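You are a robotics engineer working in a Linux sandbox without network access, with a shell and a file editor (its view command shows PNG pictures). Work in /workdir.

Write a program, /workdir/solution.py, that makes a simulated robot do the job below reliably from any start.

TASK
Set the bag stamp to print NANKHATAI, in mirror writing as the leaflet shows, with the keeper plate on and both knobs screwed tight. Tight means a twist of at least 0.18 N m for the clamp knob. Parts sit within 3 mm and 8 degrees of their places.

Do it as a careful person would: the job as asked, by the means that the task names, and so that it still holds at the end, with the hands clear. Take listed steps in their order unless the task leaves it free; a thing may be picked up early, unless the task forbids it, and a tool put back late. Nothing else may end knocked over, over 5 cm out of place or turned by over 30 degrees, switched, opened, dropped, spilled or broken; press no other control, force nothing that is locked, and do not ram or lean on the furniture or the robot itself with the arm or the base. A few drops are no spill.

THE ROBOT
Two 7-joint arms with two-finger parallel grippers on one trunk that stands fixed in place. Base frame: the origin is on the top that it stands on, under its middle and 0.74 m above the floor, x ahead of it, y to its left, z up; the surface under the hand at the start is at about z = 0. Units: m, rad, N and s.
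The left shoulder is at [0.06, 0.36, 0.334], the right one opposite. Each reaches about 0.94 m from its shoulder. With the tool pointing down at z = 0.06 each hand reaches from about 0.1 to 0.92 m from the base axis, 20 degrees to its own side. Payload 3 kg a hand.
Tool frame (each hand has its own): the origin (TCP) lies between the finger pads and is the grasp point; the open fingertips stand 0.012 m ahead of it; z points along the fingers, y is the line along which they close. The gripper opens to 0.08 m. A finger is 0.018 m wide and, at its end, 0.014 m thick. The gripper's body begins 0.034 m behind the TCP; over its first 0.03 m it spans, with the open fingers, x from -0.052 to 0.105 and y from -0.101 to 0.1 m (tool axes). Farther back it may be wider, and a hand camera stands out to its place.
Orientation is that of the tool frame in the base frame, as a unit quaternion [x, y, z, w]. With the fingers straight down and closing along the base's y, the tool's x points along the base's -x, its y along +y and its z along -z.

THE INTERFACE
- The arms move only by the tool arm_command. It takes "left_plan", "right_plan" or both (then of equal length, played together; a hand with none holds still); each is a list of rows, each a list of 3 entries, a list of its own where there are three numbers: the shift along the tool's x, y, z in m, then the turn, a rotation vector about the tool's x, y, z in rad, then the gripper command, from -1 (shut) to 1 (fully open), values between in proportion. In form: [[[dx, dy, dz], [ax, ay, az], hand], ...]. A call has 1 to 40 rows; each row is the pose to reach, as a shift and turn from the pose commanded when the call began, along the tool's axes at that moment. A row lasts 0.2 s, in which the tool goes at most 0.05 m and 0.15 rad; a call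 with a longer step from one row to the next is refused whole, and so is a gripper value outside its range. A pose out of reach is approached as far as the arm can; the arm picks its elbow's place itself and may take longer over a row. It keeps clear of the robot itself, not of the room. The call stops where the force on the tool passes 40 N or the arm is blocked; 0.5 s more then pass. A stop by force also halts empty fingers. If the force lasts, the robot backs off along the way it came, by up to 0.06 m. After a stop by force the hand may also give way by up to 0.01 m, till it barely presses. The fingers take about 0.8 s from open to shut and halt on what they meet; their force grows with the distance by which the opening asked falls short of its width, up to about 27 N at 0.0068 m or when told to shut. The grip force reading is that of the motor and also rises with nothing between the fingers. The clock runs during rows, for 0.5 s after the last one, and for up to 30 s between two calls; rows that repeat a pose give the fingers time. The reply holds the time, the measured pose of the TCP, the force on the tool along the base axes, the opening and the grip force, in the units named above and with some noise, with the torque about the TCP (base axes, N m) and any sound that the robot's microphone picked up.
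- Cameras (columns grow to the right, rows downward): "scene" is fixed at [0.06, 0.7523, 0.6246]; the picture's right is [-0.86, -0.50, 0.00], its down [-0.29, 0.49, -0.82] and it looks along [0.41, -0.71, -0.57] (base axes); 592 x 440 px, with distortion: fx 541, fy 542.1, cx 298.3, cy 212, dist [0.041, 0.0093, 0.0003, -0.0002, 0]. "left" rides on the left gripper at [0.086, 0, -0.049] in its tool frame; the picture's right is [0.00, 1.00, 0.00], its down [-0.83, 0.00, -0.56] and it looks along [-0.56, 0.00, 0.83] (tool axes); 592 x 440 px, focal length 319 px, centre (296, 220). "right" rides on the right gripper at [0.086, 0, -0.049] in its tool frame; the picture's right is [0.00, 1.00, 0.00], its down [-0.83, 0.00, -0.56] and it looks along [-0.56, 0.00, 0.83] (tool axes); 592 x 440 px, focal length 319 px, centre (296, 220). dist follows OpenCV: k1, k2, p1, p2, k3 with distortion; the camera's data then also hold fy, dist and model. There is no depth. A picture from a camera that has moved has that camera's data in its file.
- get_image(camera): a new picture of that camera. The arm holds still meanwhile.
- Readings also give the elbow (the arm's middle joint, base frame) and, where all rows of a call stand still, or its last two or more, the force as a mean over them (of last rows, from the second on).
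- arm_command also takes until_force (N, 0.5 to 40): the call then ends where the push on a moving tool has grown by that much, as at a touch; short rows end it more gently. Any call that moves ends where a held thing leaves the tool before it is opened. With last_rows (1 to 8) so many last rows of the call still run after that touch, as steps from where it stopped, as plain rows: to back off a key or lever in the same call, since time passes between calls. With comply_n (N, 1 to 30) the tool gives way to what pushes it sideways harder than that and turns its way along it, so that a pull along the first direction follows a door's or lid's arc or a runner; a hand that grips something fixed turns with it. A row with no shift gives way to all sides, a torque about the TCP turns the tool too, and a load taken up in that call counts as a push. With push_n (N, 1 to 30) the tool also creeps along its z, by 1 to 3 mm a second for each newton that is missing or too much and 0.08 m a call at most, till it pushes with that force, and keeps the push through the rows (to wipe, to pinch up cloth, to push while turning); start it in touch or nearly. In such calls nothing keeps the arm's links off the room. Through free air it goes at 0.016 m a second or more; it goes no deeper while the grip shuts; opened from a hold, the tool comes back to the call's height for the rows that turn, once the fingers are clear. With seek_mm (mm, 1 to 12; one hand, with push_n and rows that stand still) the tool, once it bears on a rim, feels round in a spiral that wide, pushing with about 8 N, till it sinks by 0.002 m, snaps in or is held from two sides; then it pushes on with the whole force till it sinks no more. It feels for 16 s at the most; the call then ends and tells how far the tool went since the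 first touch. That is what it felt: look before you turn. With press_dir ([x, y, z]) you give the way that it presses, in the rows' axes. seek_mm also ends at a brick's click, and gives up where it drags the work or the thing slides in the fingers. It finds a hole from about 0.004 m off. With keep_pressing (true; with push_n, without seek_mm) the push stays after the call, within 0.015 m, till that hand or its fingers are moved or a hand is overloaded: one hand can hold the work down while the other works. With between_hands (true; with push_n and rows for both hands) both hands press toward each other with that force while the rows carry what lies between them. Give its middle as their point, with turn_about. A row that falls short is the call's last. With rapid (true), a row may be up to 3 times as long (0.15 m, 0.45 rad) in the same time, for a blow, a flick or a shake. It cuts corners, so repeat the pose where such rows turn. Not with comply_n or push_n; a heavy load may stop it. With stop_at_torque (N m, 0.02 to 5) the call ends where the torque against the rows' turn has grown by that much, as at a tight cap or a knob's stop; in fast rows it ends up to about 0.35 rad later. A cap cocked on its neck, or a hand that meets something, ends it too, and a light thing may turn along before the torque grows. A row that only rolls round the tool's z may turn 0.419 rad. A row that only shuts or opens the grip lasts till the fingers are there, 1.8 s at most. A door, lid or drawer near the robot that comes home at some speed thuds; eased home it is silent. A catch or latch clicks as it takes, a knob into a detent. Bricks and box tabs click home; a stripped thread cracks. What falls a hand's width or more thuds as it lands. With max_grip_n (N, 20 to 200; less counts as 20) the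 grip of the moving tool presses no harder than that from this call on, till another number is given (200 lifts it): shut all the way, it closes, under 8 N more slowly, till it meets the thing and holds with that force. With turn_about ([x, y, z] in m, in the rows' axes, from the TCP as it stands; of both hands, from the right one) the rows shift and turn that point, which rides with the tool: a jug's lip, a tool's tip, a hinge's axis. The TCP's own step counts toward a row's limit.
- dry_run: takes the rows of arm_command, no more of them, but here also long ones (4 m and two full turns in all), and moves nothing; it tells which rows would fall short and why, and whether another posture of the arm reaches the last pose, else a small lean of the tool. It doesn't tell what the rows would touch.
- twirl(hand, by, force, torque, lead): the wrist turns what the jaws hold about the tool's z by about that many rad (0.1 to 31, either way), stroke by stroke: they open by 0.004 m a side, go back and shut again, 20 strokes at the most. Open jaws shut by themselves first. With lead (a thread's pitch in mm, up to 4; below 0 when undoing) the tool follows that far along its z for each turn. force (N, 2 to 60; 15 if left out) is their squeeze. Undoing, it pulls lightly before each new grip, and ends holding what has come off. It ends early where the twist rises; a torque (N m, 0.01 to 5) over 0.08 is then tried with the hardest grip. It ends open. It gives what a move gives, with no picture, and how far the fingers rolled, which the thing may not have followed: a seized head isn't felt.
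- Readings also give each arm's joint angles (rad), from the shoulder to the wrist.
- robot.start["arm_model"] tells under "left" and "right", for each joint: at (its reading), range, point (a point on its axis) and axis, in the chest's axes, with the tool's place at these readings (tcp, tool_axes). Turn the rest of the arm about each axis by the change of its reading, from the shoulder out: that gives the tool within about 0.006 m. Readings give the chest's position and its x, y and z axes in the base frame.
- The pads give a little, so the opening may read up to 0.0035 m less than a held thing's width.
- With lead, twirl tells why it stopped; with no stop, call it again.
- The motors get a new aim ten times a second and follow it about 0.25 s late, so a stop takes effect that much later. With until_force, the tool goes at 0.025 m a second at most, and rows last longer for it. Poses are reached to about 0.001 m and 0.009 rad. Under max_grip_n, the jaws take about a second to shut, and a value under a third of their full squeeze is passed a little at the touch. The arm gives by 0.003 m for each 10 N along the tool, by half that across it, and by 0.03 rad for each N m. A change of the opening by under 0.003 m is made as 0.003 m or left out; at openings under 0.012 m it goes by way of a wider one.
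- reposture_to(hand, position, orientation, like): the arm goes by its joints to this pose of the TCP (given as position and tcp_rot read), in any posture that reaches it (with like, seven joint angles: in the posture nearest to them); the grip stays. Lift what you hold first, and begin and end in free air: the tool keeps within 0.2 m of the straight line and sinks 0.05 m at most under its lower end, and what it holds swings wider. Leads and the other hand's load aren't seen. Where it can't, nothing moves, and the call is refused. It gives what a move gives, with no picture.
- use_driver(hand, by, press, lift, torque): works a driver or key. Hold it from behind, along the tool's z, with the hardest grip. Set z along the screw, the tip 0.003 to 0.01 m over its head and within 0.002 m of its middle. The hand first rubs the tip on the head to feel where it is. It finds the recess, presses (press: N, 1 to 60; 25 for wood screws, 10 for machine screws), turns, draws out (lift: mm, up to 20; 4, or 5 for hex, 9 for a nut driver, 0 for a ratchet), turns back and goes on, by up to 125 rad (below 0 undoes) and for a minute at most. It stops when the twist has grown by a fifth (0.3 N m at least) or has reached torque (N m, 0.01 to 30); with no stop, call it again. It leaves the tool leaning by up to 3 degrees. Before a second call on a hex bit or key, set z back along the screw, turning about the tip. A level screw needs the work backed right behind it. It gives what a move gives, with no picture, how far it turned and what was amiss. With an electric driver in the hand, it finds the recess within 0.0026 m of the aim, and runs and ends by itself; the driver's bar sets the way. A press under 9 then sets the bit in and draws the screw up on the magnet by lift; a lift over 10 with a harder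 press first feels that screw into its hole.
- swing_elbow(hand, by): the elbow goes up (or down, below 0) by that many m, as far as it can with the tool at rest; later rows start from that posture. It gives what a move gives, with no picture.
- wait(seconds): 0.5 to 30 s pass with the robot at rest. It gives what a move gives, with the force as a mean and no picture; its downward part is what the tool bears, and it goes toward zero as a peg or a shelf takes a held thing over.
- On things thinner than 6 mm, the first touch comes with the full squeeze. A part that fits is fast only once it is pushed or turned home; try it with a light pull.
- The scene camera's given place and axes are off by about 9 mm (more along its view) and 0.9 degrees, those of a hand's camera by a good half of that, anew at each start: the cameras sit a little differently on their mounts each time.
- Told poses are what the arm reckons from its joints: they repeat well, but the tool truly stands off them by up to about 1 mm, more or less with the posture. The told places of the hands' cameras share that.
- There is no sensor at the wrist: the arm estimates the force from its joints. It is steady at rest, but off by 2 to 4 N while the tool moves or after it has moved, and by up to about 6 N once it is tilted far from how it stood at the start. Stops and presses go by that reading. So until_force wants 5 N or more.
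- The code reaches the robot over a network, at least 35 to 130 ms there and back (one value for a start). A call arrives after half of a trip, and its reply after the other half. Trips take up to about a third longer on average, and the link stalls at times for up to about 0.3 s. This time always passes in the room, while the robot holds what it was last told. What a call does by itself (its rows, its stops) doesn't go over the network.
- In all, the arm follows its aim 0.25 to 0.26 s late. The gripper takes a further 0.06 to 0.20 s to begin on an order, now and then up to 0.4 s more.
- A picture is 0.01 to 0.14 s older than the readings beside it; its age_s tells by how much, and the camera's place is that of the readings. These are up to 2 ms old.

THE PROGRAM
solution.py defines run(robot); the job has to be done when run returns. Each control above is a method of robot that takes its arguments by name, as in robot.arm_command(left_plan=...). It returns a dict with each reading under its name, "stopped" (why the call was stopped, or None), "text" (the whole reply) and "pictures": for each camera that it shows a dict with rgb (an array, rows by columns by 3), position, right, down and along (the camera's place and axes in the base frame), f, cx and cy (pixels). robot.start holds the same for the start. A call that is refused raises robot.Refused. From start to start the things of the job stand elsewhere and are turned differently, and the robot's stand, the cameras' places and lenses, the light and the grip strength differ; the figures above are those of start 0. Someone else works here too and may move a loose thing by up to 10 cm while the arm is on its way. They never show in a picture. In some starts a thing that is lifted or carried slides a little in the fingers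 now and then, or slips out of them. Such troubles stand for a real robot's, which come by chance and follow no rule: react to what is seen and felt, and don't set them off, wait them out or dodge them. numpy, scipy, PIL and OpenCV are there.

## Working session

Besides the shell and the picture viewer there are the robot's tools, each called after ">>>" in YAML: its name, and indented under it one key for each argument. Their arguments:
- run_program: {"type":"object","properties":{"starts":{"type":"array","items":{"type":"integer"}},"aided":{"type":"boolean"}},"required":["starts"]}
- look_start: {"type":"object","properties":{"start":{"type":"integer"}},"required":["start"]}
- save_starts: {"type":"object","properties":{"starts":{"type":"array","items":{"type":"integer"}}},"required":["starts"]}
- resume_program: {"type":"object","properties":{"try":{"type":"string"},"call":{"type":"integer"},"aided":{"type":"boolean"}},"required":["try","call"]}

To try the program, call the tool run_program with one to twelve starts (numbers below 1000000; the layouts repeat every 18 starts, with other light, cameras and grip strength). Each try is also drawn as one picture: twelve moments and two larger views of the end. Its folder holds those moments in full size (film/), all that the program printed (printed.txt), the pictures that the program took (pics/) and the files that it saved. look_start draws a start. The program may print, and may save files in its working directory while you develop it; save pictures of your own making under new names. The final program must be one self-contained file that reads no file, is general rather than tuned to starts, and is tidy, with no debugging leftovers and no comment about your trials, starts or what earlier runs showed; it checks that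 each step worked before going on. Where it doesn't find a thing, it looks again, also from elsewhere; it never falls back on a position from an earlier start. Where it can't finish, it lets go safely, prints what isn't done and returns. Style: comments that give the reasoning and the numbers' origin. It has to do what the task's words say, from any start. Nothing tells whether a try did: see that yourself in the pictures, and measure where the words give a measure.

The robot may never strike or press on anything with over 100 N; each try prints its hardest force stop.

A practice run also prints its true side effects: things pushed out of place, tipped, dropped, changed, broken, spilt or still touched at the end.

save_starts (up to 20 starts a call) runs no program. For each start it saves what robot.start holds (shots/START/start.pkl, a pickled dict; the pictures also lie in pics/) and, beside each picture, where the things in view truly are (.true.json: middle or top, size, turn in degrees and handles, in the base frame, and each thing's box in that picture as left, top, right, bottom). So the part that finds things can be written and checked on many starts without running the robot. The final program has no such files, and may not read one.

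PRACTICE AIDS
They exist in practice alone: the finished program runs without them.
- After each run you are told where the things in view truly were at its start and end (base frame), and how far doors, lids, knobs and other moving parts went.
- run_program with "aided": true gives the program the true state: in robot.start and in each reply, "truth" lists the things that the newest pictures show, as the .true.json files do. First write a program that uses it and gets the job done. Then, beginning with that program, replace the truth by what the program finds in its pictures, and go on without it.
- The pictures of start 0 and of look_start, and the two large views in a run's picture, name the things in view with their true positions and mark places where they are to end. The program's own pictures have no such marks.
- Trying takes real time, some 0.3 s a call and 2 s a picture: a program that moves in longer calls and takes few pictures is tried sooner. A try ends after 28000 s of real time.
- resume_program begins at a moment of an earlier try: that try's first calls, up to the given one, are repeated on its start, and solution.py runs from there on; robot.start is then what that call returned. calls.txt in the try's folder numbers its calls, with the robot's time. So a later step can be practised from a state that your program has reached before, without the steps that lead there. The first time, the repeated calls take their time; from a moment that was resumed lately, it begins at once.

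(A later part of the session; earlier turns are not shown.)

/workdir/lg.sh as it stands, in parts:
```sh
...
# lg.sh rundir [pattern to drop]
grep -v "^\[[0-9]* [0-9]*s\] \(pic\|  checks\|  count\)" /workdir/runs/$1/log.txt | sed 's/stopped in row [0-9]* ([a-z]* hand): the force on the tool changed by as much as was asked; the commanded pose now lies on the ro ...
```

>>> run_program:
  starts: [19,23,25,27,28,29,31,32,34]

```text
start 19: the program ran to its end; ended at 910 s after 617 calls; force stops 0; side effects: none; picture: runs/025_start19/film.png
truly, at the start (base frame, m): stamp holder middle [0.345, 0.049, 0.017], turned -13.0 degrees; letter n block middle [0.403, 0.441, 0.007], turned 142.0 degrees; letter a block middle [0.352, 0.248, 0.024], turned -52.0 degrees; letter n block middle [0.338, 0.349, 0.024], turned -180.0 degrees; letter k block middle [0.303, 0.243, 0.024], turned 100.0 degrees; letter h block middle [0.443, 0.368, 0.024], turned -101.0 degrees; letter a block middle [0.252, 0.336, 0.024], turned -141.0 degrees; letter t block middle [0.352, 0.207, 0.024], turned 104.0 degrees; letter a block middle [0.349, 0.295, 0.024], turned 61.0 degrees; letter i block middle [0.33, 0.396, 0.024], turned -149.0 degrees; keeper plate middle [0.364, -0.229, 0.022], turned -3.0 degrees; clamp knob middle [0.379, -0.17, 0.014], turned 44.0 degrees; clamp knob middle [0.235, -0.298, 0.014], turned -113.0 degrees; stamp leaflet middle [0.625, 0.012, 0.133], turned -91.0 degrees; letter l block middle [0.405, 0.335, 0.024], turned -90.0 degrees; letter board middle [0.335, 0.31, 0.004], turned -90.0 degrees
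truly, at the end (base frame, m): stamp holder middle [0.342, 0.049, 0.017], turned -14.0 degrees; letter n block middle [0.377, 0.04, 0.024], turned -13.0 degrees; letter a block middle [0.394, 0.036, 0.024], turned -14.0 degrees; letter n block middle [0.412, 0.031, 0.024], turned 166.0 degrees; letter k block middle [0.359, 0.044, 0.024], turned -14.0 degrees; letter h block middle [0.342, 0.048, 0.024], turned 166.0 degrees; letter a block middle [0.29, 0.061, 0.024], turned -14.0 degrees; letter t block middle [0.307, 0.057, 0.024], turned -14.0 degrees; letter a block middle [0.324, 0.053, 0.024], turned -14.0 degrees; letter i block middle [0.272, 0.065, 0.024], turned -14.0 degrees; keeper plate middle [0.341, 0.048, 0.02], turned -14.0 degrees; clamp knob middle [0.453, 0.021, 0.028], turned -16.0 degrees; clamp knob middle [0.23, 0.076, 0.028], turned -82.0 degrees; red towel middle [0.47, -0.484, 0.021], its own corners [[0.528, -0.578, 0.004], [0.454, -0.51, 0.001], [0.38, -0.479, 0.005], [0.516, -0.42, 0.007]], 20% lying open; letter l block middle [0.405, 0.335, 0.024], turned -90.0 degrees
The stamp is set to print NANKHATAI.

start 23: the program ran to its end; ended at 1012 s after 656 calls; force stops 0; side effects: none; picture: runs/025_start23/film.png
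truly, at the start (base frame, m): stamp holder middle [0.309, 0.037, 0.017], turned 41.0 degrees; letter n block middle [0.298, 0.318, 0.024], turned 70.0 degrees; letter a block middle [0.321, 0.214, 0.024], turned 128.0 degrees; letter n block middle [0.381, 0.408, 0.024], turned 97.0 degrees; letter k block middle [0.417, 0.352, 0.007], turned 96.0 degrees; letter h block middle [0.332, 0.407, 0.024], turned 55.0 degrees; letter a block middle [0.186, 0.226, 0.024], turned -125.0 degrees; letter t block middle [0.237, 0.385, 0.024], turned -18.0 degrees; letter a block middle [0.38, 0.247, 0.024], turned -63.0 degrees; letter i block middle [0.382, 0.198, 0.024], turned -95.0 degrees; keeper plate middle [0.3, -0.2, 0.022], turned -3.0 degrees; clamp knob middle [0.339, -0.153, 0.014], turned -79.0 degrees; clamp knob middle [0.284, -0.347, 0.006], turned -114.0 degrees; stamp leaflet middle [0.568, 0.03, 0.133], turned -90.0 degrees; letter l block middle [0.351, 0.327, 0.024], turned -89.0 degrees; letter board middle [0.281, 0.302, 0.004], turned -89.0 degrees
truly, at the end (base frame, m): stamp holder middle [0.31, 0.04, 0.017], turned 40.0 degrees; letter n block middle [0.282, 0.016, 0.024], turned -140.0 degrees; letter a block middle [0.324, 0.051, 0.024], turned -140.0 degrees; letter n block middle [0.254, -0.006, 0.024], turned 40.0 degrees; letter k block middle [0.296, 0.028, 0.024], turned -141.0 degrees; letter h block middle [0.31, 0.039, 0.024], turned -140.0 degrees; letter a block middle [0.351, 0.074, 0.024], turned -140.0 degrees; letter t block middle [0.337, 0.062, 0.024], turned -140.0 degrees; letter a block middle [0.268, 0.005, 0.024], turned -140.0 degrees; letter i block middle [0.365, 0.085, 0.024], turned 40.0 degrees; keeper plate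 middle [0.309, 0.04, 0.02], turned -140.0 degrees; clamp knob middle [0.221, -0.034, 0.028], turned -38.0 degrees; clamp knob middle [0.398, 0.113, 0.028], turned 31.0 degrees; red towel middle [0.42, -0.484, 0.021], its own corners [[0.478, -0.578, 0.004], [0.404, -0.511, 0.001], [0.33, -0.479, 0.005], [0.466, -0.42, 0.007]], 20% lying open; letter l block middle [0.351, 0.327, 0.024], turned -89.0 degrees
The stamp is set to print NANKHATAI.

start 25: the program ran to its end; ended at 1271 s after 755 calls; force stops 0; side effects: none; picture: runs/025_start25/film.png
truly, at the start (base frame, m): stamp holder middle [0.367, -0.084, 0.017], turned 59.0 degrees; letter n block middle [0.251, 0.093, 0.024], turned -39.0 degrees; letter a block middle [0.323, 0.133, 0.024], turned 112.0 degrees; letter n block middle [0.474, 0.149, 0.007], turned 161.0 degrees; letter k block middle [0.349, 0.328, 0.016], turned -85.0 degrees; letter h block middle [0.352, 0.221, 0.024], turned 90.0 degrees; letter a block middle [0.341, 0.185, 0.024], turned 131.0 degrees; letter t block middle [0.42, 0.103, 0.024], turned 173.0 degrees; letter a block middle [0.22, 0.259, 0.016], turned -152.0 degrees; letter i block middle [0.453, 0.25, 0.024], turned -177.0 degrees; keeper plate middle [0.345, -0.313, 0.022], turned 6.0 degrees; clamp knob middle [0.392, -0.409, 0.014], turned -24.0 degrees; clamp knob middle [0.379, -0.257, 0.014], turned 113.0 degrees; letter l block middle [0.412, 0.215, 0.024], turned -93.0 degrees; stamp leaflet middle [0.613, 0.052, 0.133], turned -85.0 degrees; keeper board middle [0.347, -0.333, 0.01], turned -84.0 degrees
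truly, at the end (base frame, m): stamp holder middle [0.368, -0.087, 0.017], turned 59.0 degrees; letter n block middle [0.332, -0.148, 0.024], turned -121.0 degrees; letter a block middle [0.341, -0.133, 0.024], turned -120.0 degrees; letter n block middle [0.35, -0.118, 0.024], turned -121.0 degrees; letter k block middle [0.359, -0.102, 0.024], turned -121.0 degrees; letter h block middle [0.368, -0.087, 0.024], turned 59.0 degrees; letter a block middle [0.377, -0.072, 0.024], turned -121.0 degrees; letter t block middle [0.386, -0.056, 0.024], turned -121.0 degrees; letter a block middle [0.395, -0.04, 0.024], turned -121.0 degrees; letter i block middle [0.405, -0.025, 0.024], turned 59.0 degrees; keeper plate middle [0.367, -0.087, 0.02], turned -121.0 degrees; clamp knob middle [0.309, -0.186, 0.028], turned -131.0 degrees; clamp knob middle [0.426, 0.012, 0.028], turned 91.0 degrees; red towel middle [0.47, -0.584, 0.021], its own corners [[0.528, -0.678, 0.004], [0.454, -0.61, 0.001], [0.38, -0.579, 0.005], [0.516, -0.52, 0.007]], 20% lying open
nothing can be taken for letter 4 (K)
nothing can be taken for letter 4 (K)
nothing can be taken for knob 2
The stamp is set to print NANKHATAI.

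start 27: the program ran to its end; ended at 1594 s after 1095 calls; force stops 0; side effects: none; picture: runs/025_start27/film.png
truly, at the start (base frame, m): stamp holder middle [0.299, 0.061, 0.017], turned -173.0 degrees; letter n block middle [0.431, 0.379, 0.011], turned -88.0 degrees; letter a block middle [0.199, 0.173, 0.007], turned -165.0 degrees; letter n block middle [0.305, 0.333, 0.024], turned -35.0 degrees; letter k block middle [0.178, 0.268, 0.024], turned 2.0 degrees; letter h block middle [0.364, 0.448, 0.007], turned 143.0 degrees; letter a block middle [0.264, 0.225, 0.024], turned -79.0 degrees; letter t block middle [0.305, 0.273, 0.024], turned -143.0 degrees; letter a block middle [0.373, 0.273, 0.024], turned -73.0 degrees; letter i block middle [0.352, 0.201, 0.024], turned 94.0 degrees; keeper plate middle [0.305, -0.215, 0.022], turned 0.0 degrees; clamp knob middle [0.296, -0.154, 0.014], turned -28.0 degrees; clamp knob middle [0.248, -0.326, 0.011], turned 80.0 degrees; stamp leaflet middle [0.551, 0.114, 0.133], turned -90.0 degrees; letter l block middle [0.355, 0.335, 0.024], turned -90.0 degrees; letter board middle [0.285, 0.31, 0.004], turned -90.0 degrees
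truly, at the end (base frame, m): stamp holder middle [0.299, 0.059, 0.017], turned -173.0 degrees; letter n block middle [0.264, 0.055, 0.024], turned -173.0 degrees; letter a block middle [0.317, 0.061, 0.024], turned -173.0 degrees; letter n block middle [0.228, 0.05, 0.024], turned -173.0 degrees; letter k block middle [0.281, 0.057, 0.024], turned -173.0 degrees; letter h block middle [0.299, 0.059, 0.024], turned -173.0 degrees; letter a block middle [0.353, 0.066, 0.024], turned -173.0 degrees; letter t block middle [0.335, 0.063, 0.024], turned -173.0 degrees; letter a block middle [0.246, 0.052, 0.024], turned -173.0 degrees; letter i block middle [0.371, 0.068, 0.024], turned 7.0 degrees; keeper plate middle [0.3, 0.059, 0.02], turned -173.0 degrees; clamp knob middle [0.185, 0.044, 0.028], turned 35.0 degrees; clamp knob middle [0.413, 0.074, 0.028], turned 49.0 degrees; red towel middle [0.42, -0.484, 0.021], its own corners [[0.478, -0.578, 0.004], [0.404, -0.511, 0.001], [0.33, -0.479, 0.005], [0.465, -0.42, 0.007]], 20% lying open; letter l block middle [0.355, 0.335, 0.024], turned -90.0 degrees
the left arm was stopped on its way: stopped (left hand): the held thing left the tool; the commanded pose is now the measured one
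the block was lost on the way
The stamp is set to print NANKHATAI.

start 28: the program ran to its end; ended at 1252 s after 797 calls; force stops 0; side effects: none; picture: runs/025_start28/film.png
truly, at the start (base frame, m): stamp holder middle [0.335, -0.054, 0.017], turned 166.0 degrees; letter n block middle [0.347, 0.165, 0.024], turned 10.0 degrees; letter a block middle [0.304, 0.064, 0.007], turned 102.0 degrees; letter n block middle [0.459, 0.082, 0.007], turned 90.0 degrees; letter k block middle [0.326, 0.285, 0.024], turned -169.0 degrees; letter h block middle [0.203, 0.142, 0.011], turned -95.0 degrees; letter a block middle [0.43, 0.274, 0.024], turned -113.0 degrees; letter t block middle [0.399, 0.122, 0.024], turned -57.0 degrees; letter a block middle [0.228, 0.305, 0.024], turned -62.0 degrees; letter i block middle [0.215, 0.253, 0.016], turned 16.0 degrees; keeper plate middle [0.368, -0.289, 0.022], turned 0.0 degrees; clamp knob middle [0.235, -0.382, 0.014], turned -13.0 degrees; clamp knob middle [0.37, -0.348, 0.014], turned 174.0 degrees; stamp leaflet middle [0.625, -0.075, 0.133], turned -90.0 degrees; letter l block middle [0.408, 0.238, 0.024], turned -88.0 degrees; letter board middle [0.339, 0.211, 0.004], turned -88.0 degrees
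truly, at the end (base frame, m): stamp holder middle [0.336, -0.054, 0.017], turned 167.0 degrees; letter n block middle [0.406, -0.071, 0.024], turned -13.0 degrees; letter a block middle [0.319, -0.05, 0.024], turned -13.0 degrees; letter n block middle [0.371, -0.062, 0.024], turned 167.0 degrees; letter k block middle [0.354, -0.058, 0.024], turned -13.0 degrees; letter h block middle [0.336, -0.054, 0.024], turned -13.0 degrees; letter a block middle [0.389, -0.066, 0.024], turned -13.0 degrees; letter t block middle [0.301, -0.046, 0.024], turned -13.0 degrees; letter a block middle [0.284, -0.042, 0.024], turned -13.0 degrees; letter i block middle [0.266, -0.037, 0.024], turned 167.0 degrees; keeper plate middle [0.336, -0.054, 0.02], turned -13.0 degrees; clamp knob middle [0.224, -0.028, 0.028], turned -81.0 degrees; clamp knob middle [0.448, -0.081, 0.028], turned 163.0 degrees; red towel middle [0.47, -0.584, 0.021], its own corners [[0.528, -0.678, 0.004], [0.454, -0.611, 0.001], [0.38, -0.579, 0.005], [0.515, -0.52, 0.007]], 20% lying open
the left arm finds no way to [0.19 0.14 0.07]
the left arm finds no way to [0.19 0.14 0.07]
the knob isn't where it was
The stamp is set to print NANKHATAI.

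start 29: the program ran to its end; ended at 1116 s after 717 calls; force stops 0; side effects: none; picture: runs/025_start29/film.png
truly, at the start (base frame, m): stamp holder middle [0.319, 0.099, 0.017], turned -52.0 degrees; letter n block middle [0.201, 0.354, 0.007], turned -179.0 degrees; letter a block middle [0.443, 0.455, 0.024], turned 77.0 degrees; letter n block middle [0.361, 0.327, 0.024], turned 30.0 degrees; letter k block middle [0.366, 0.284, 0.024], turned -162.0 degrees; letter h block middle [0.245, 0.509, 0.011], turned 6.0 degrees; letter a block middle [0.371, 0.395, 0.024], turned -166.0 degrees; letter t block middle [0.443, 0.397, 0.024], turned 100.0 degrees; letter a block middle [0.326, 0.281, 0.024], turned -89.0 degrees; letter i block middle [0.397, 0.495, 0.007], turned -101.0 degrees; keeper plate middle [0.355, -0.165, 0.022], turned 0.0 degrees; clamp knob middle [0.346, -0.292, 0.006], turned -5.0 degrees; clamp knob middle [0.336, -0.113, 0.014], turned -101.0 degrees; stamp leaflet middle [0.621, 0.048, 0.133], turned -89.0 degrees; letter l block middle [0.405, 0.385, 0.024], turned -90.0 degrees; letter board middle [0.335, 0.36, 0.004], turned -90.0 degrees
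truly, at the end (base frame, m): stamp holder middle [0.322, 0.099, 0.017], turned -53.0 degrees; letter n block middle [0.344, 0.07, 0.024], turned 127.0 degrees; letter a block middle [0.354, 0.056, 0.024], turned -53.0 degrees; letter n block middle [0.365, 0.042, 0.024], turned -53.0 degrees; letter k block middle [0.333, 0.085, 0.024], turned -53.0 degrees; letter h block middle [0.322, 0.099, 0.024], turned 127.0 degrees; letter a block middle [0.311, 0.113, 0.024], turned -53.0 degrees; letter t block middle [0.3, 0.128, 0.024], turned -53.0 degrees; letter a block middle [0.289, 0.142, 0.024], turned -53.0 degrees; letter i block middle [0.279, 0.157, 0.024], turned 127.0 degrees; keeper plate middle [0.322, 0.099, 0.02], turned -53.0 degrees; clamp knob middle [0.252, 0.191, 0.028], turned 29.0 degrees; clamp knob middle [0.391, 0.007, 0.028], turned -158.0 degrees; letter l block middle [0.405, 0.385, 0.024], turned -90.0 degrees; red towel middle [0.47, -0.434, 0.021], its own corners [[0.528, -0.528, 0.004], [0.454, -0.46, 0.001], [0.38, -0.429, 0.005], [0.516, -0.37, 0.007]], 20% lying open; letter e block middle [0.265, 0.335, 0.024], turned -90.0 degrees
The stamp is set to print NANKHATAI.

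start 31: the program ran to its end; ended at 1040 s after 704 calls; force stops 0; side effects: none; picture: runs/025_start31/film.png
truly, at the start (base frame, m): stamp holder middle [0.334, -0.02, 0.017], turned -101.0 degrees; letter n block middle [0.357, 0.243, 0.024], turned 124.0 degrees; letter a block middle [0.397, 0.177, 0.024], turned 109.0 degrees; letter n block middle [0.473, 0.28, 0.007], turned 10.0 degrees; letter k block middle [0.341, 0.193, 0.024], turned -69.0 degrees; letter h block middle [0.273, 0.315, 0.024], turned 160.0 degrees; letter a block middle [0.206, 0.325, 0.007], turned 160.0 degrees; letter t block middle [0.479, 0.221, 0.011], turned -84.0 degrees; letter a block middle [0.218, 0.202, 0.024], turned 93.0 degrees; letter i block middle [0.265, 0.371, 0.024], turned 47.0 degrees; keeper plate middle [0.356, -0.268, 0.022], turned -4.0 degrees; clamp knob middle [0.27, -0.325, 0.014], turned 153.0 degrees; clamp knob middle [0.36, -0.336, 0.014], turned -34.0 degrees; stamp leaflet middle [0.625, -0.077, 0.133], turned -91.0 degrees; letter l block middle [0.404, 0.289, 0.024], turned -95.0 degrees; letter board middle [0.332, 0.271, 0.004], turned -95.0 degrees
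truly, at the end (base frame, m): stamp holder middle [0.334, -0.017, 0.017], turned -102.0 degrees; letter n block middle [0.319, -0.088, 0.024], turned 78.0 degrees; letter a block middle [0.323, -0.07, 0.024], turned -102.0 degrees; letter n block middle [0.327, -0.053, 0.024], turned 78.0 degrees; letter k block middle [0.331, -0.035, 0.024], turned -102.0 degrees; letter h block middle [0.334, -0.017, 0.024], turned -102.0 degrees; letter a block middle [0.345, 0.035, 0.024], turned -101.0 degrees; letter t block middle [0.342, 0.018, 0.024], turned -102.0 degrees; letter a block middle [0.338, 0.0, 0.024], turned -102.0 degrees; letter i block middle [0.349, 0.053, 0.024], turned 78.0 degrees; keeper plate middle [0.334, -0.017, 0.02], turned -102.0 degrees; clamp knob middle [0.357, 0.095, 0.028], turned -51.0 degrees; clamp knob middle [0.311, -0.13, 0.028], turned -24.0 degrees; red towel middle [0.47, -0.534, 0.021], its own corners [[0.528, -0.628, 0.004], [0.454, -0.561, 0.001], [0.38, -0.529, 0.005], [0.515, -0.47, 0.007]], 20% lying open
the left arm refuses reposture_to: it found no way there; nothing moved
there is no room to take the block that way
The stamp is set to print NANKHATAI.

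start 32: the program ran to its end; ended at 1464 s after 888 calls; force stops 0; side effects: none; picture: runs/025_start32/film.png
truly, at the start (base frame, m): stamp holder middle [0.285, -0.133, 0.017], turned 17.0 degrees; letter n block middle [0.365, 0.079, 0.007], turned 168.0 degrees; letter a block middle [0.427, 0.152, 0.024], turned -4.0 degrees; letter n block middle [0.211, 0.327, 0.011], turned -95.0 degrees; letter k block middle [0.232, 0.156, 0.024], turned 34.0 degrees; letter h block middle [0.369, 0.174, 0.024], turned -85.0 degrees; letter a block middle [0.284, 0.089, 0.007], turned 121.0 degrees; letter t block middle [0.445, 0.325, 0.016], turned 78.0 degrees; letter a block middle [0.217, 0.298, 0.007], turned -43.0 degrees; letter i block middle [0.317, 0.17, 0.024], turned -97.0 degrees; keeper plate middle [0.346, -0.302, 0.022], turned -3.0 degrees; clamp knob middle [0.246, -0.449, 0.006], turned -59.0 degrees; clamp knob middle [0.349, -0.406, 0.014], turned 95.0 degrees; stamp leaflet middle [0.622, -0.185, 0.133], turned -90.0 degrees; letter l block middle [0.41, 0.23, 0.024], turned -102.0 degrees; keeper board middle [0.345, -0.322, 0.01], turned -93.0 degrees
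truly, at the end (base frame, m): stamp holder middle [0.285, -0.132, 0.017], turned 16.0 degrees; letter n block middle [0.216, -0.152, 0.024], turned -164.0 degrees; letter a block middle [0.234, -0.147, 0.024], turned -164.0 degrees; letter n block middle [0.251, -0.142, 0.024], turned -164.0 degrees; letter k block middle [0.268, -0.137, 0.024], turned -164.0 degrees; letter h block middle [0.285, -0.132, 0.024], turned 16.0 degrees; letter a block middle [0.337, -0.116, 0.024], turned -164.0 degrees; letter t block middle [0.32, -0.122, 0.024], turned -164.0 degrees; letter a block middle [0.303, -0.127, 0.024], turned -164.0 degrees; letter i block middle [0.355, -0.111, 0.024], turned -164.0 degrees; keeper plate middle [0.285, -0.131, 0.02], turned 16.0 degrees; clamp knob middle [0.396, -0.1, 0.028], turned -173.0 degrees; clamp knob middle [0.175, -0.164, 0.028], turned 99.0 degrees; red towel middle [0.47, -0.584, 0.021], its own corners [[0.528, -0.678, 0.004], [0.454, -0.611, 0.001], [0.38, -0.579, 0.005], [0.515, -0.52, 0.007]], 20% lying open
the hand met something over the block
the hand met something over the block
nothing can be taken for letter 3 (N)
the right arm refuses reposture_to: it found no way there; nothing moved
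nothing can be taken for letter 3 (N)
there is no room to take the block that way
The stamp is set to print NANKHATAI.

start 34: the program ran to its end; ended at 1183 s after 755 calls; force stops 0; side effects: none; picture: runs/025_start34/film.png
truly, at the start (base frame, m): stamp holder middle [0.315, -0.015, 0.017], turned -178.0 degrees; letter n block middle [0.316, 0.121, 0.024], turned 81.0 degrees; letter a block middle [0.356, 0.287, 0.024], turned 117.0 degrees; letter n block middle [0.415, 0.315, 0.024], turned -132.0 degrees; letter k block middle [0.45, 0.073, 0.007], turned 122.0 degrees; letter h block middle [0.367, 0.177, 0.024], turned -13.0 degrees; letter a block middle [0.194, 0.31, 0.007], turned 13.0 degrees; letter t block middle [0.402, 0.145, 0.024], turned 142.0 degrees; letter a block middle [0.319, 0.194, 0.024], turned -130.0 degrees; letter i block middle [0.267, 0.074, 0.007], turned 161.0 degrees; keeper plate middle [0.355, -0.315, 0.022], turned 0.0 degrees; clamp knob middle [0.347, -0.259, 0.014], turned -95.0 degrees; stamp leaflet middle [0.612, -0.071, 0.133], turned -91.0 degrees; letter l block middle [0.405, 0.235, 0.024], turned -90.0 degrees; letter board middle [0.335, 0.21, 0.004], turned -90.0 degrees; keeper board middle [0.355, -0.335, 0.01], turned -90.0 degrees
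truly, at the end (base frame, m): stamp holder middle [0.313, -0.015, 0.017], turned -178.0 degrees; letter n block middle [0.277, -0.017, 0.024], turned 1.0 degrees; letter a block middle [0.259, -0.017, 0.024], turned -178.0 degrees; letter n block middle [0.242, -0.018, 0.024], turned -178.0 degrees; letter k block middle [0.295, -0.016, 0.024], turned -179.0 degrees; letter h block middle [0.313, -0.016, 0.024], turned 2.0 degrees; letter a block middle [0.367, -0.014, 0.024], turned -178.0 degrees; letter t block middle [0.349, -0.015, 0.024], turned -178.0 degrees; letter a block middle [0.331, -0.015, 0.024], turned -178.0 degrees; letter i block middle [0.385, -0.014, 0.024], turned 2.0 degrees; keeper plate middle [0.313, -0.016, 0.02], turned 2.0 degrees; clamp knob middle [0.428, -0.012, 0.028], turned 22.0 degrees; red towel middle [0.47, -0.584, 0.021], its own corners [[0.528, -0.678, 0.004], [0.454, -0.611, 0.001], [0.38, -0.579, 0.005], [0.515, -0.52, 0.007]], 20% lying open
the block isn't where it was
The stamp is set to print NANKHATAI.
```

```bash
cd /workdir; cp solution.py dev/good025.py; mkdir -p dev/bak025; cp dev/p[1-6]_*.py dev/bak025/; sed -n '7,12p;61,66p;181,186p' /tmp/mon.txt; grep -h clock runs/025_start27/log.txt; pkill -f "seq 1 200"; for s in 19 23 25 27 28 29 31 32 34; do echo "== $s"; grep "stroke\|knob \[" runs/025_start$s/log.txt | sed 's/.*stroke \([0-9.-]*\) None/\1/; s/.*stroke \([0-9.-]*\) stopped.*torque.*/T\1/; s/.*knob \[(.*\] \(\[.*\]\)/\1/' | uniq -c | awk '{n=$1; $1=""; printf "%s%s;", $0, (n>1? "x" n:"")} END{print ""}'; done
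```

```text
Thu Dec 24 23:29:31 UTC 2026
Mem:            3984        1117        2692          13         405        2867
 23:29:31 up 12:22,  0 users,  load average: 0.65, 0.19, 0.06
  RSS %CPU COMMAND
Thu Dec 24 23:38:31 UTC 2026
Mem:            3984        1709        1972          13         536        2275
 23:38:31 up 12:31,  0 users,  load average: 0.68, 0.97, 0.65
  RSS %CPU COMMAND
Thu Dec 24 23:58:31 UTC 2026
Mem:            3984         485        3523          13         200        3499
 23:58:31 up 12:51,  0 users,  load average: 0.00, 0.08, 0.30
  RSS %CPU COMMAND
[0 0s] clock 23:29:41 cpu 5 rss 245
[100 177s] clock 23:32:25 cpu 26 rss 249
[200 326s] clock 23:34:38 cpu 33 rss 249
[300 472s] clock 23:37:02 cpu 41 rss 249
[400 631s] clock 23:39:41 cpu 48 rss 249
[500 783s] clock 23:41:58 cpu 52 rss 249
[600 942s] clock 23:45:07 cpu 60 rss 249
[700 1104s] clock 23:49:44 cpu 63 rss 249
[800 1249s] clock 23:53:11 cpu 71 rss 249
[900 1368s] clock 23:56:43 cpu 71 rss 249
[1000 1486s] clock 00:01:06 cpu 72 rss 249
== 19
 [358 515s] take knob [ 0.38 -0.17 0.01] right c1.0 w25/35 tilt 0 roll 0 at [ 0. 0. 16.] low 12.0; [115.44 -0.19 27.91]; 2.1; 2.09x4; 2.1; 2.09; 2.1x3; 2.09x2; 2.1x2; 2.09; 2.1x2; 2.09; T0.28; 2.09x2; [115.26 -0.49 22.5 ]; [494 719s] take knob [ 0.23 -0.3 0.01] left c1.7 w25/35 tilt -0 roll 0 at [ 0. 0. 16.] low 12.0; [-114.36 -0.23 27.62]; 2.62x4; 2.63x2; 2.62x7; T1.69; T2.12; 2.61; [-114.72 0.61 22.46];
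== 23
 [385 568s] take knob [ 0.34 -0.15 0.01] right c1.2 w25/35 tilt 0 roll -0 at [ 0. 0. 16.] low 12.0; [115.15 0.12 27.94]; 2.62; 2.61; 2.62x3; T0.85; 2.62x4; 2.61; 2.62x4; T1.26; 2.6; [114.77 -0.07 23.86]; [507 781s] take knob [ 0.28 -0.35 0.01] right c1.7 w25/35 tilt 0 roll -0 at [ 0. 0. 16.] low 4.0; [-114.93 0.47 27.53]; 2.1x3; T2.09; 2.1; 2.09; 2.1x9; T0.27; 2.1x2; T2.1; 2.09x2; [-115.3 0.66 22.18];
== 25
 [482 813s] take knob [ 0.39 -0.41 0.01] right c1.3 w25/35 tilt 0 roll -0 at [ 0. 0. 16.] low 12.0; [114.71 0.3 27.99]; 2.62x14; T1.57; 2.61; [115.02 -0.22 22.48]; [634 1079s] take knob [ 0.38 -0.26 0.01] right c1.4 w25/35 tilt 0 roll -0 at [ 0. 0. 16.] low 12.0; [-114.95 -0.01 28.11]; 2.63; 2.62x2; 2.63; 2.62x7; 2.63; 2.62x2; T1.62; 2.6; [-114.51 0.16 21.99];
== 27
 [546 855s] take knob [ 0.3 -0.16 0.01] right c1.6 w25/35 tilt -0 roll -0 at [ 0. 0. 16.] low 12.0; [115.29 0.49 27.43]; 2.1x14; 2.09; 2.1; 2.09x2; T0.34; 2.09x2; [114.94 -0.34 21.76]; [684 1078s] take knob [ 0.25 -0.33 0.01] right c5.1 w25/35 tilt 10 roll 7 at [-2. 6. 16.] low 9.3; [697 1097s] put down knob [ 0.49 -0.27 0.02] tilt 48.00910948890563; [710 1118s] take knob [ 0.49 -0.27 0.01] right c0.9 w25/35 tilt -0 roll 0 at [ 0. 0. 16.] low 4.0; [-114.97 -0.05 27.81]; 0.53; 0.52x3; 0.53x4; 0.52x2; 0.53x4; 0.52; 0.53x2; 0.52x2; 0.53x3; 0.52; 0.53; 0.52; 0.53x2; 0.52; 0.53; 0.52; 0.53; 0.52x2; 0.53; 0.52x7; 0.53; 0.52; 0.53x5; 0.52x2; T0.12; 0.52x21; 0.51; 0.52; T0.26; 0.52x5; [-115.14 0.44 22.01];
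== 28
 [515 798s] take knob [ 0.37 -0.35 0.01] right c1.4 w25/35 tilt 0 roll 0 at [ 0. 0. 16.] low 12.0; [532 824s] take knob [ 0.44 -0.37 0.01] right c1.0 w25/35 tilt 0 roll -0 at [ 0. 0. 16.] low 12.0; [114.78 -0.19 27.8 ]; 2.62x14; T1.51; 2.61; [115.44 -0.4 22.05]; [647 1016s] take knob [ 0.24 -0.38 0.01] right c2.8 w25/35 tilt -6 roll 0 at [ 0. 0. 18.] low 13.1; [660 1033s] put down knob [ 0.3 -0.43 0.02] tilt -6.058443058536792; [671 1049s] take knob [ 0.31 -0.43 0.01] right c1.3 w25/35 tilt -0 roll 0 at [ 0. 0. 16.] low 4.0; [-115.18 0.35 27.4 ]; 2.62x6; 2.61; T1.84; 2.62x2; T1.01; 2.62x3; 2.61; T1.28; 2.6; [-115.53 1.56 22.47];
== 29
 [466 680s] take knob [ 0.34 -0.11 0.01] right c1.0 w25/35 tilt 0 roll -0 at [ 0. 0. 16.] low 12.0; [114.89 0.13 28.23]; 2.62x6; T1.04; 2.62x2; T2.19; 2.62; T2.46; 2.62x3; T0.63; 2.62; [114.2 0.16 22.6 ]; [588 880s] take knob [ 0.35 -0.29 0.01] right c1.9 w25/35 tilt 0 roll -0 at [ 0. 0. 16.] low 4.0; [-115.63 -0.36 27.74]; 2.63; 2.62x12; T0.6; 2.62x2; T0.3; 2.62; [-114.51 0.69 22.09];
== 31
 [460 644s] take knob [ 0.36 -0.34 0.01] right c1.7 w25/35 tilt 0 roll -0 at [ 0. 0. 16.] low 12.0; [115.14 0.49 27.14]; 2.62x2; 2.63; 2.62; 2.63; 2.62x2; T0.72; 2.63; 2.62; 2.63; 2.62x2; 2.63; 2.62; T1.03; 2.61; [115.11 -0.5 22.19]; [582 847s] take knob [ 0.27 -0.33 0.01] right c2.0 w25/35 tilt -0 roll -0 at [ 0. 0. 16.] low 12.0; [-115.09 -0.21 28.44]; 2.63; 2.62; 2.63x2; 2.62x10; T1.1; 2.62; [-115.07 -0.54 22.14];
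== 32
 [648 1065s] take knob [ 0.35 -0.41 0.01] right c1.5 w25/35 tilt -0 roll -0 at [ 0. 0. 16.] low 12.0; [115.08 0.35 27.18]; 2.63x3; 2.62x4; 2.63x3; 2.62x4; T1.2; 2.61; [114.75 -0.62 22.34]; [764 1259s] take knob [ 0.25 -0.45 0.01] right c1.8 w25/35 tilt 0 roll -0 at [ 0. 0. 16.] low 4.0; [-114.82 -0.32 27.4 ]; 2.62x6; 2.61; 2.62x7; T1.31; 2.62; [-114.27 0.17 21.94];
== 34
 [514 780s] take knob [ 0.35 -0.26 0.01] right c1.7 w25/35 tilt 0 roll 0 at [ 0. 0. 16.] low 12.0; [115.12 0.29 26.66]; 2.63; 2.62x4; 2.63; 2.62x8; T1.44; 2.61; [114.84 -0.41 21.54]; [635 978s] take knob [ 0.25 -0.45 0.01] right c1.8 w25/35 tilt 0 roll -0 at [ 0. 0. 16.] low 4.0; [-115.06 -0.02 27.93]; 2.62x2; T2.04; 2.61x2; 2.62; 2.61; 2.62; 2.61; 2.62; 2.61; T2.46; 2.62x2; T1.99; 2.62; [-115.1 0.08 22.42];
```

View /workdir/runs/025_start34/film.png

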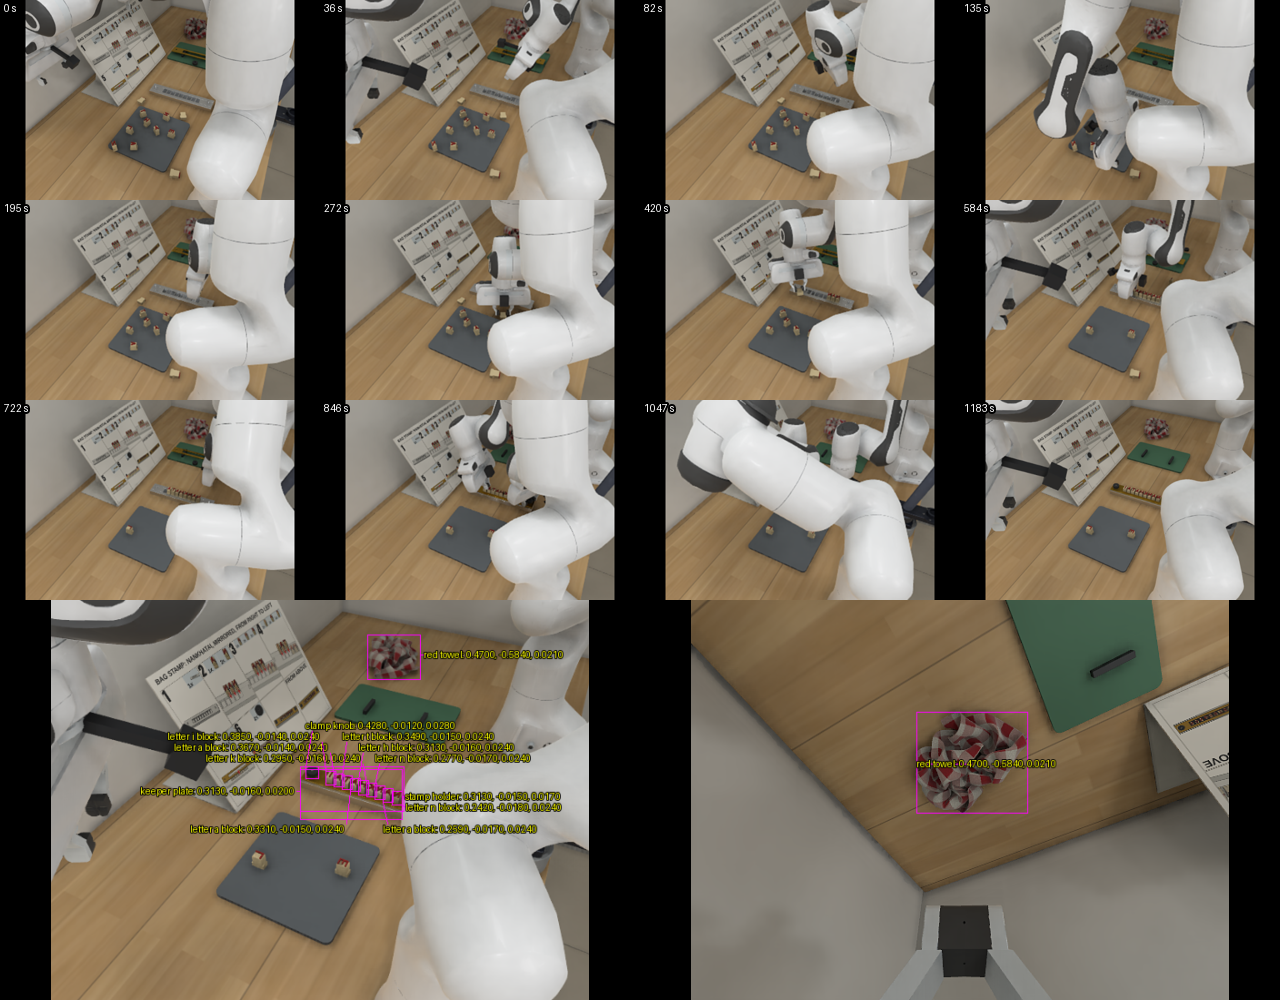

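```bash
cd /workdir; cat build.sh; wc -l dev/p*.py
```

```text
#!/bin/sh
cd /workdir
if [ "$1" = final ]; then cat dev/p1_motion.py dev/p2_vision.py dev/p3_scene.py dev/p4_plan.py dev/p5_task.py | grep -v '# DEBUG' > solution.py
else cat dev/p1_motion.py dev/p2_vision.py dev/p3_scene.py dev/p4_plan.py dev/p5_task.py dev/p6_debug.py $@ > solution.py; fi
python3 -m py_compile solution.py
   521 dev/p1_motion.py
   556 dev/p2_old.py
   649 dev/p2_vision.py
   196 dev/p2a.py
   213 dev/p3_old.py
   348 dev/p3_scene.py
   231 dev/p4_old.py
   327 dev/p4_plan.py
   618 dev/p5_task.py
    69 dev/p6_debug.py
  3728 total
## Physics (run 006)
Insert with truth works (until_force 6, step 2mm); after a force stop "the commanded pose now lies on the row's line, as far along as the tool got". Grip widths read: block y 18.4-18.7, plate 41.5, knob 24.8-25.2.
Start 0 has slips (block slid 3.5mm, plate 2mm). Knob: touches thread with its bottom at z=28, seated z=22; pitch 1mm, ~38 rad; twirl(by=20,torque=.25,lead=1) does ~17 rad in 60 s; stopped='the twist at the wrist rose to the torque asked for'; ends open (39mm). Holder heavy: did not turn at .25 Nm, drifted 3mm. Holder sides reflect wood.
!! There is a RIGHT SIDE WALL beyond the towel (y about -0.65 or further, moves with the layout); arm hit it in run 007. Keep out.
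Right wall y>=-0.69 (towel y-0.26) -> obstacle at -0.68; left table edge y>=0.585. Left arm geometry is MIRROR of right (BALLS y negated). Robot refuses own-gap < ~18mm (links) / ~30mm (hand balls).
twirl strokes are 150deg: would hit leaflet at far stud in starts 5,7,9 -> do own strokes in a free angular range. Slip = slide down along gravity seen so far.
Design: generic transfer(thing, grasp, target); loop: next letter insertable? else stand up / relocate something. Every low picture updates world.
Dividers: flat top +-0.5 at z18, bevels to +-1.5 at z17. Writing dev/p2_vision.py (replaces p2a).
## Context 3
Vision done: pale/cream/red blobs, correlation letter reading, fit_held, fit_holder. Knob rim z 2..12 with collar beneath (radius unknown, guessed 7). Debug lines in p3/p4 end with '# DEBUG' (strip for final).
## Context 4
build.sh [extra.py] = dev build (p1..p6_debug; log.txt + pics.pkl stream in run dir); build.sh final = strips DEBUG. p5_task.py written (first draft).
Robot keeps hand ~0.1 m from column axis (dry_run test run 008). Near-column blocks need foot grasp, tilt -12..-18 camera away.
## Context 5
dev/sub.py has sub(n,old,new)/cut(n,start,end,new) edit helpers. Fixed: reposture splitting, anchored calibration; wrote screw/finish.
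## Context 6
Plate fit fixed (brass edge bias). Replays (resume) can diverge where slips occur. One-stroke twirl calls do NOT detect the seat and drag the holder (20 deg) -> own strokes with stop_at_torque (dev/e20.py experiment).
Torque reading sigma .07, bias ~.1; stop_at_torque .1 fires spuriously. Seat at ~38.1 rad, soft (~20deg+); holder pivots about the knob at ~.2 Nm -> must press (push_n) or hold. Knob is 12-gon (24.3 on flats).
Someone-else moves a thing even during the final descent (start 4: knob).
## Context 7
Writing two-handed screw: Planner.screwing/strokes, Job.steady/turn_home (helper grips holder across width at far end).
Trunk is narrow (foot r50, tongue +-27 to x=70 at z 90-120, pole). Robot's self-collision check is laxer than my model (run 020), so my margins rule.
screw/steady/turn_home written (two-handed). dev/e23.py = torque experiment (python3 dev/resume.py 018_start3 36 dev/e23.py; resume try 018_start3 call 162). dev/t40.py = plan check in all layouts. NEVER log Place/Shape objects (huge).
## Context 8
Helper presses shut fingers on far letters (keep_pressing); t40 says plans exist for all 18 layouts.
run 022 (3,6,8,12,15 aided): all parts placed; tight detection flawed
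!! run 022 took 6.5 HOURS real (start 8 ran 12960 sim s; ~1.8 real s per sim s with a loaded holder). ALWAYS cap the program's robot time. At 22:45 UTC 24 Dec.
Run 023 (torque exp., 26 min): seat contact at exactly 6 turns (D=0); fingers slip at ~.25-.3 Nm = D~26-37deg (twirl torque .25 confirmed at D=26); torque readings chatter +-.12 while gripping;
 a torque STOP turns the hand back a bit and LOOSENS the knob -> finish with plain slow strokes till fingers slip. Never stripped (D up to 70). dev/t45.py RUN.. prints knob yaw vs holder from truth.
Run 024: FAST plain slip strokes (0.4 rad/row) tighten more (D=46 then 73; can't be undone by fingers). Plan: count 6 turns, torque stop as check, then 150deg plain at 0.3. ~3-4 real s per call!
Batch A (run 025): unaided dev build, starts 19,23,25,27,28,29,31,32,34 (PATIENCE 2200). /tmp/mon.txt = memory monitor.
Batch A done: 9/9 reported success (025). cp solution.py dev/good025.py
```

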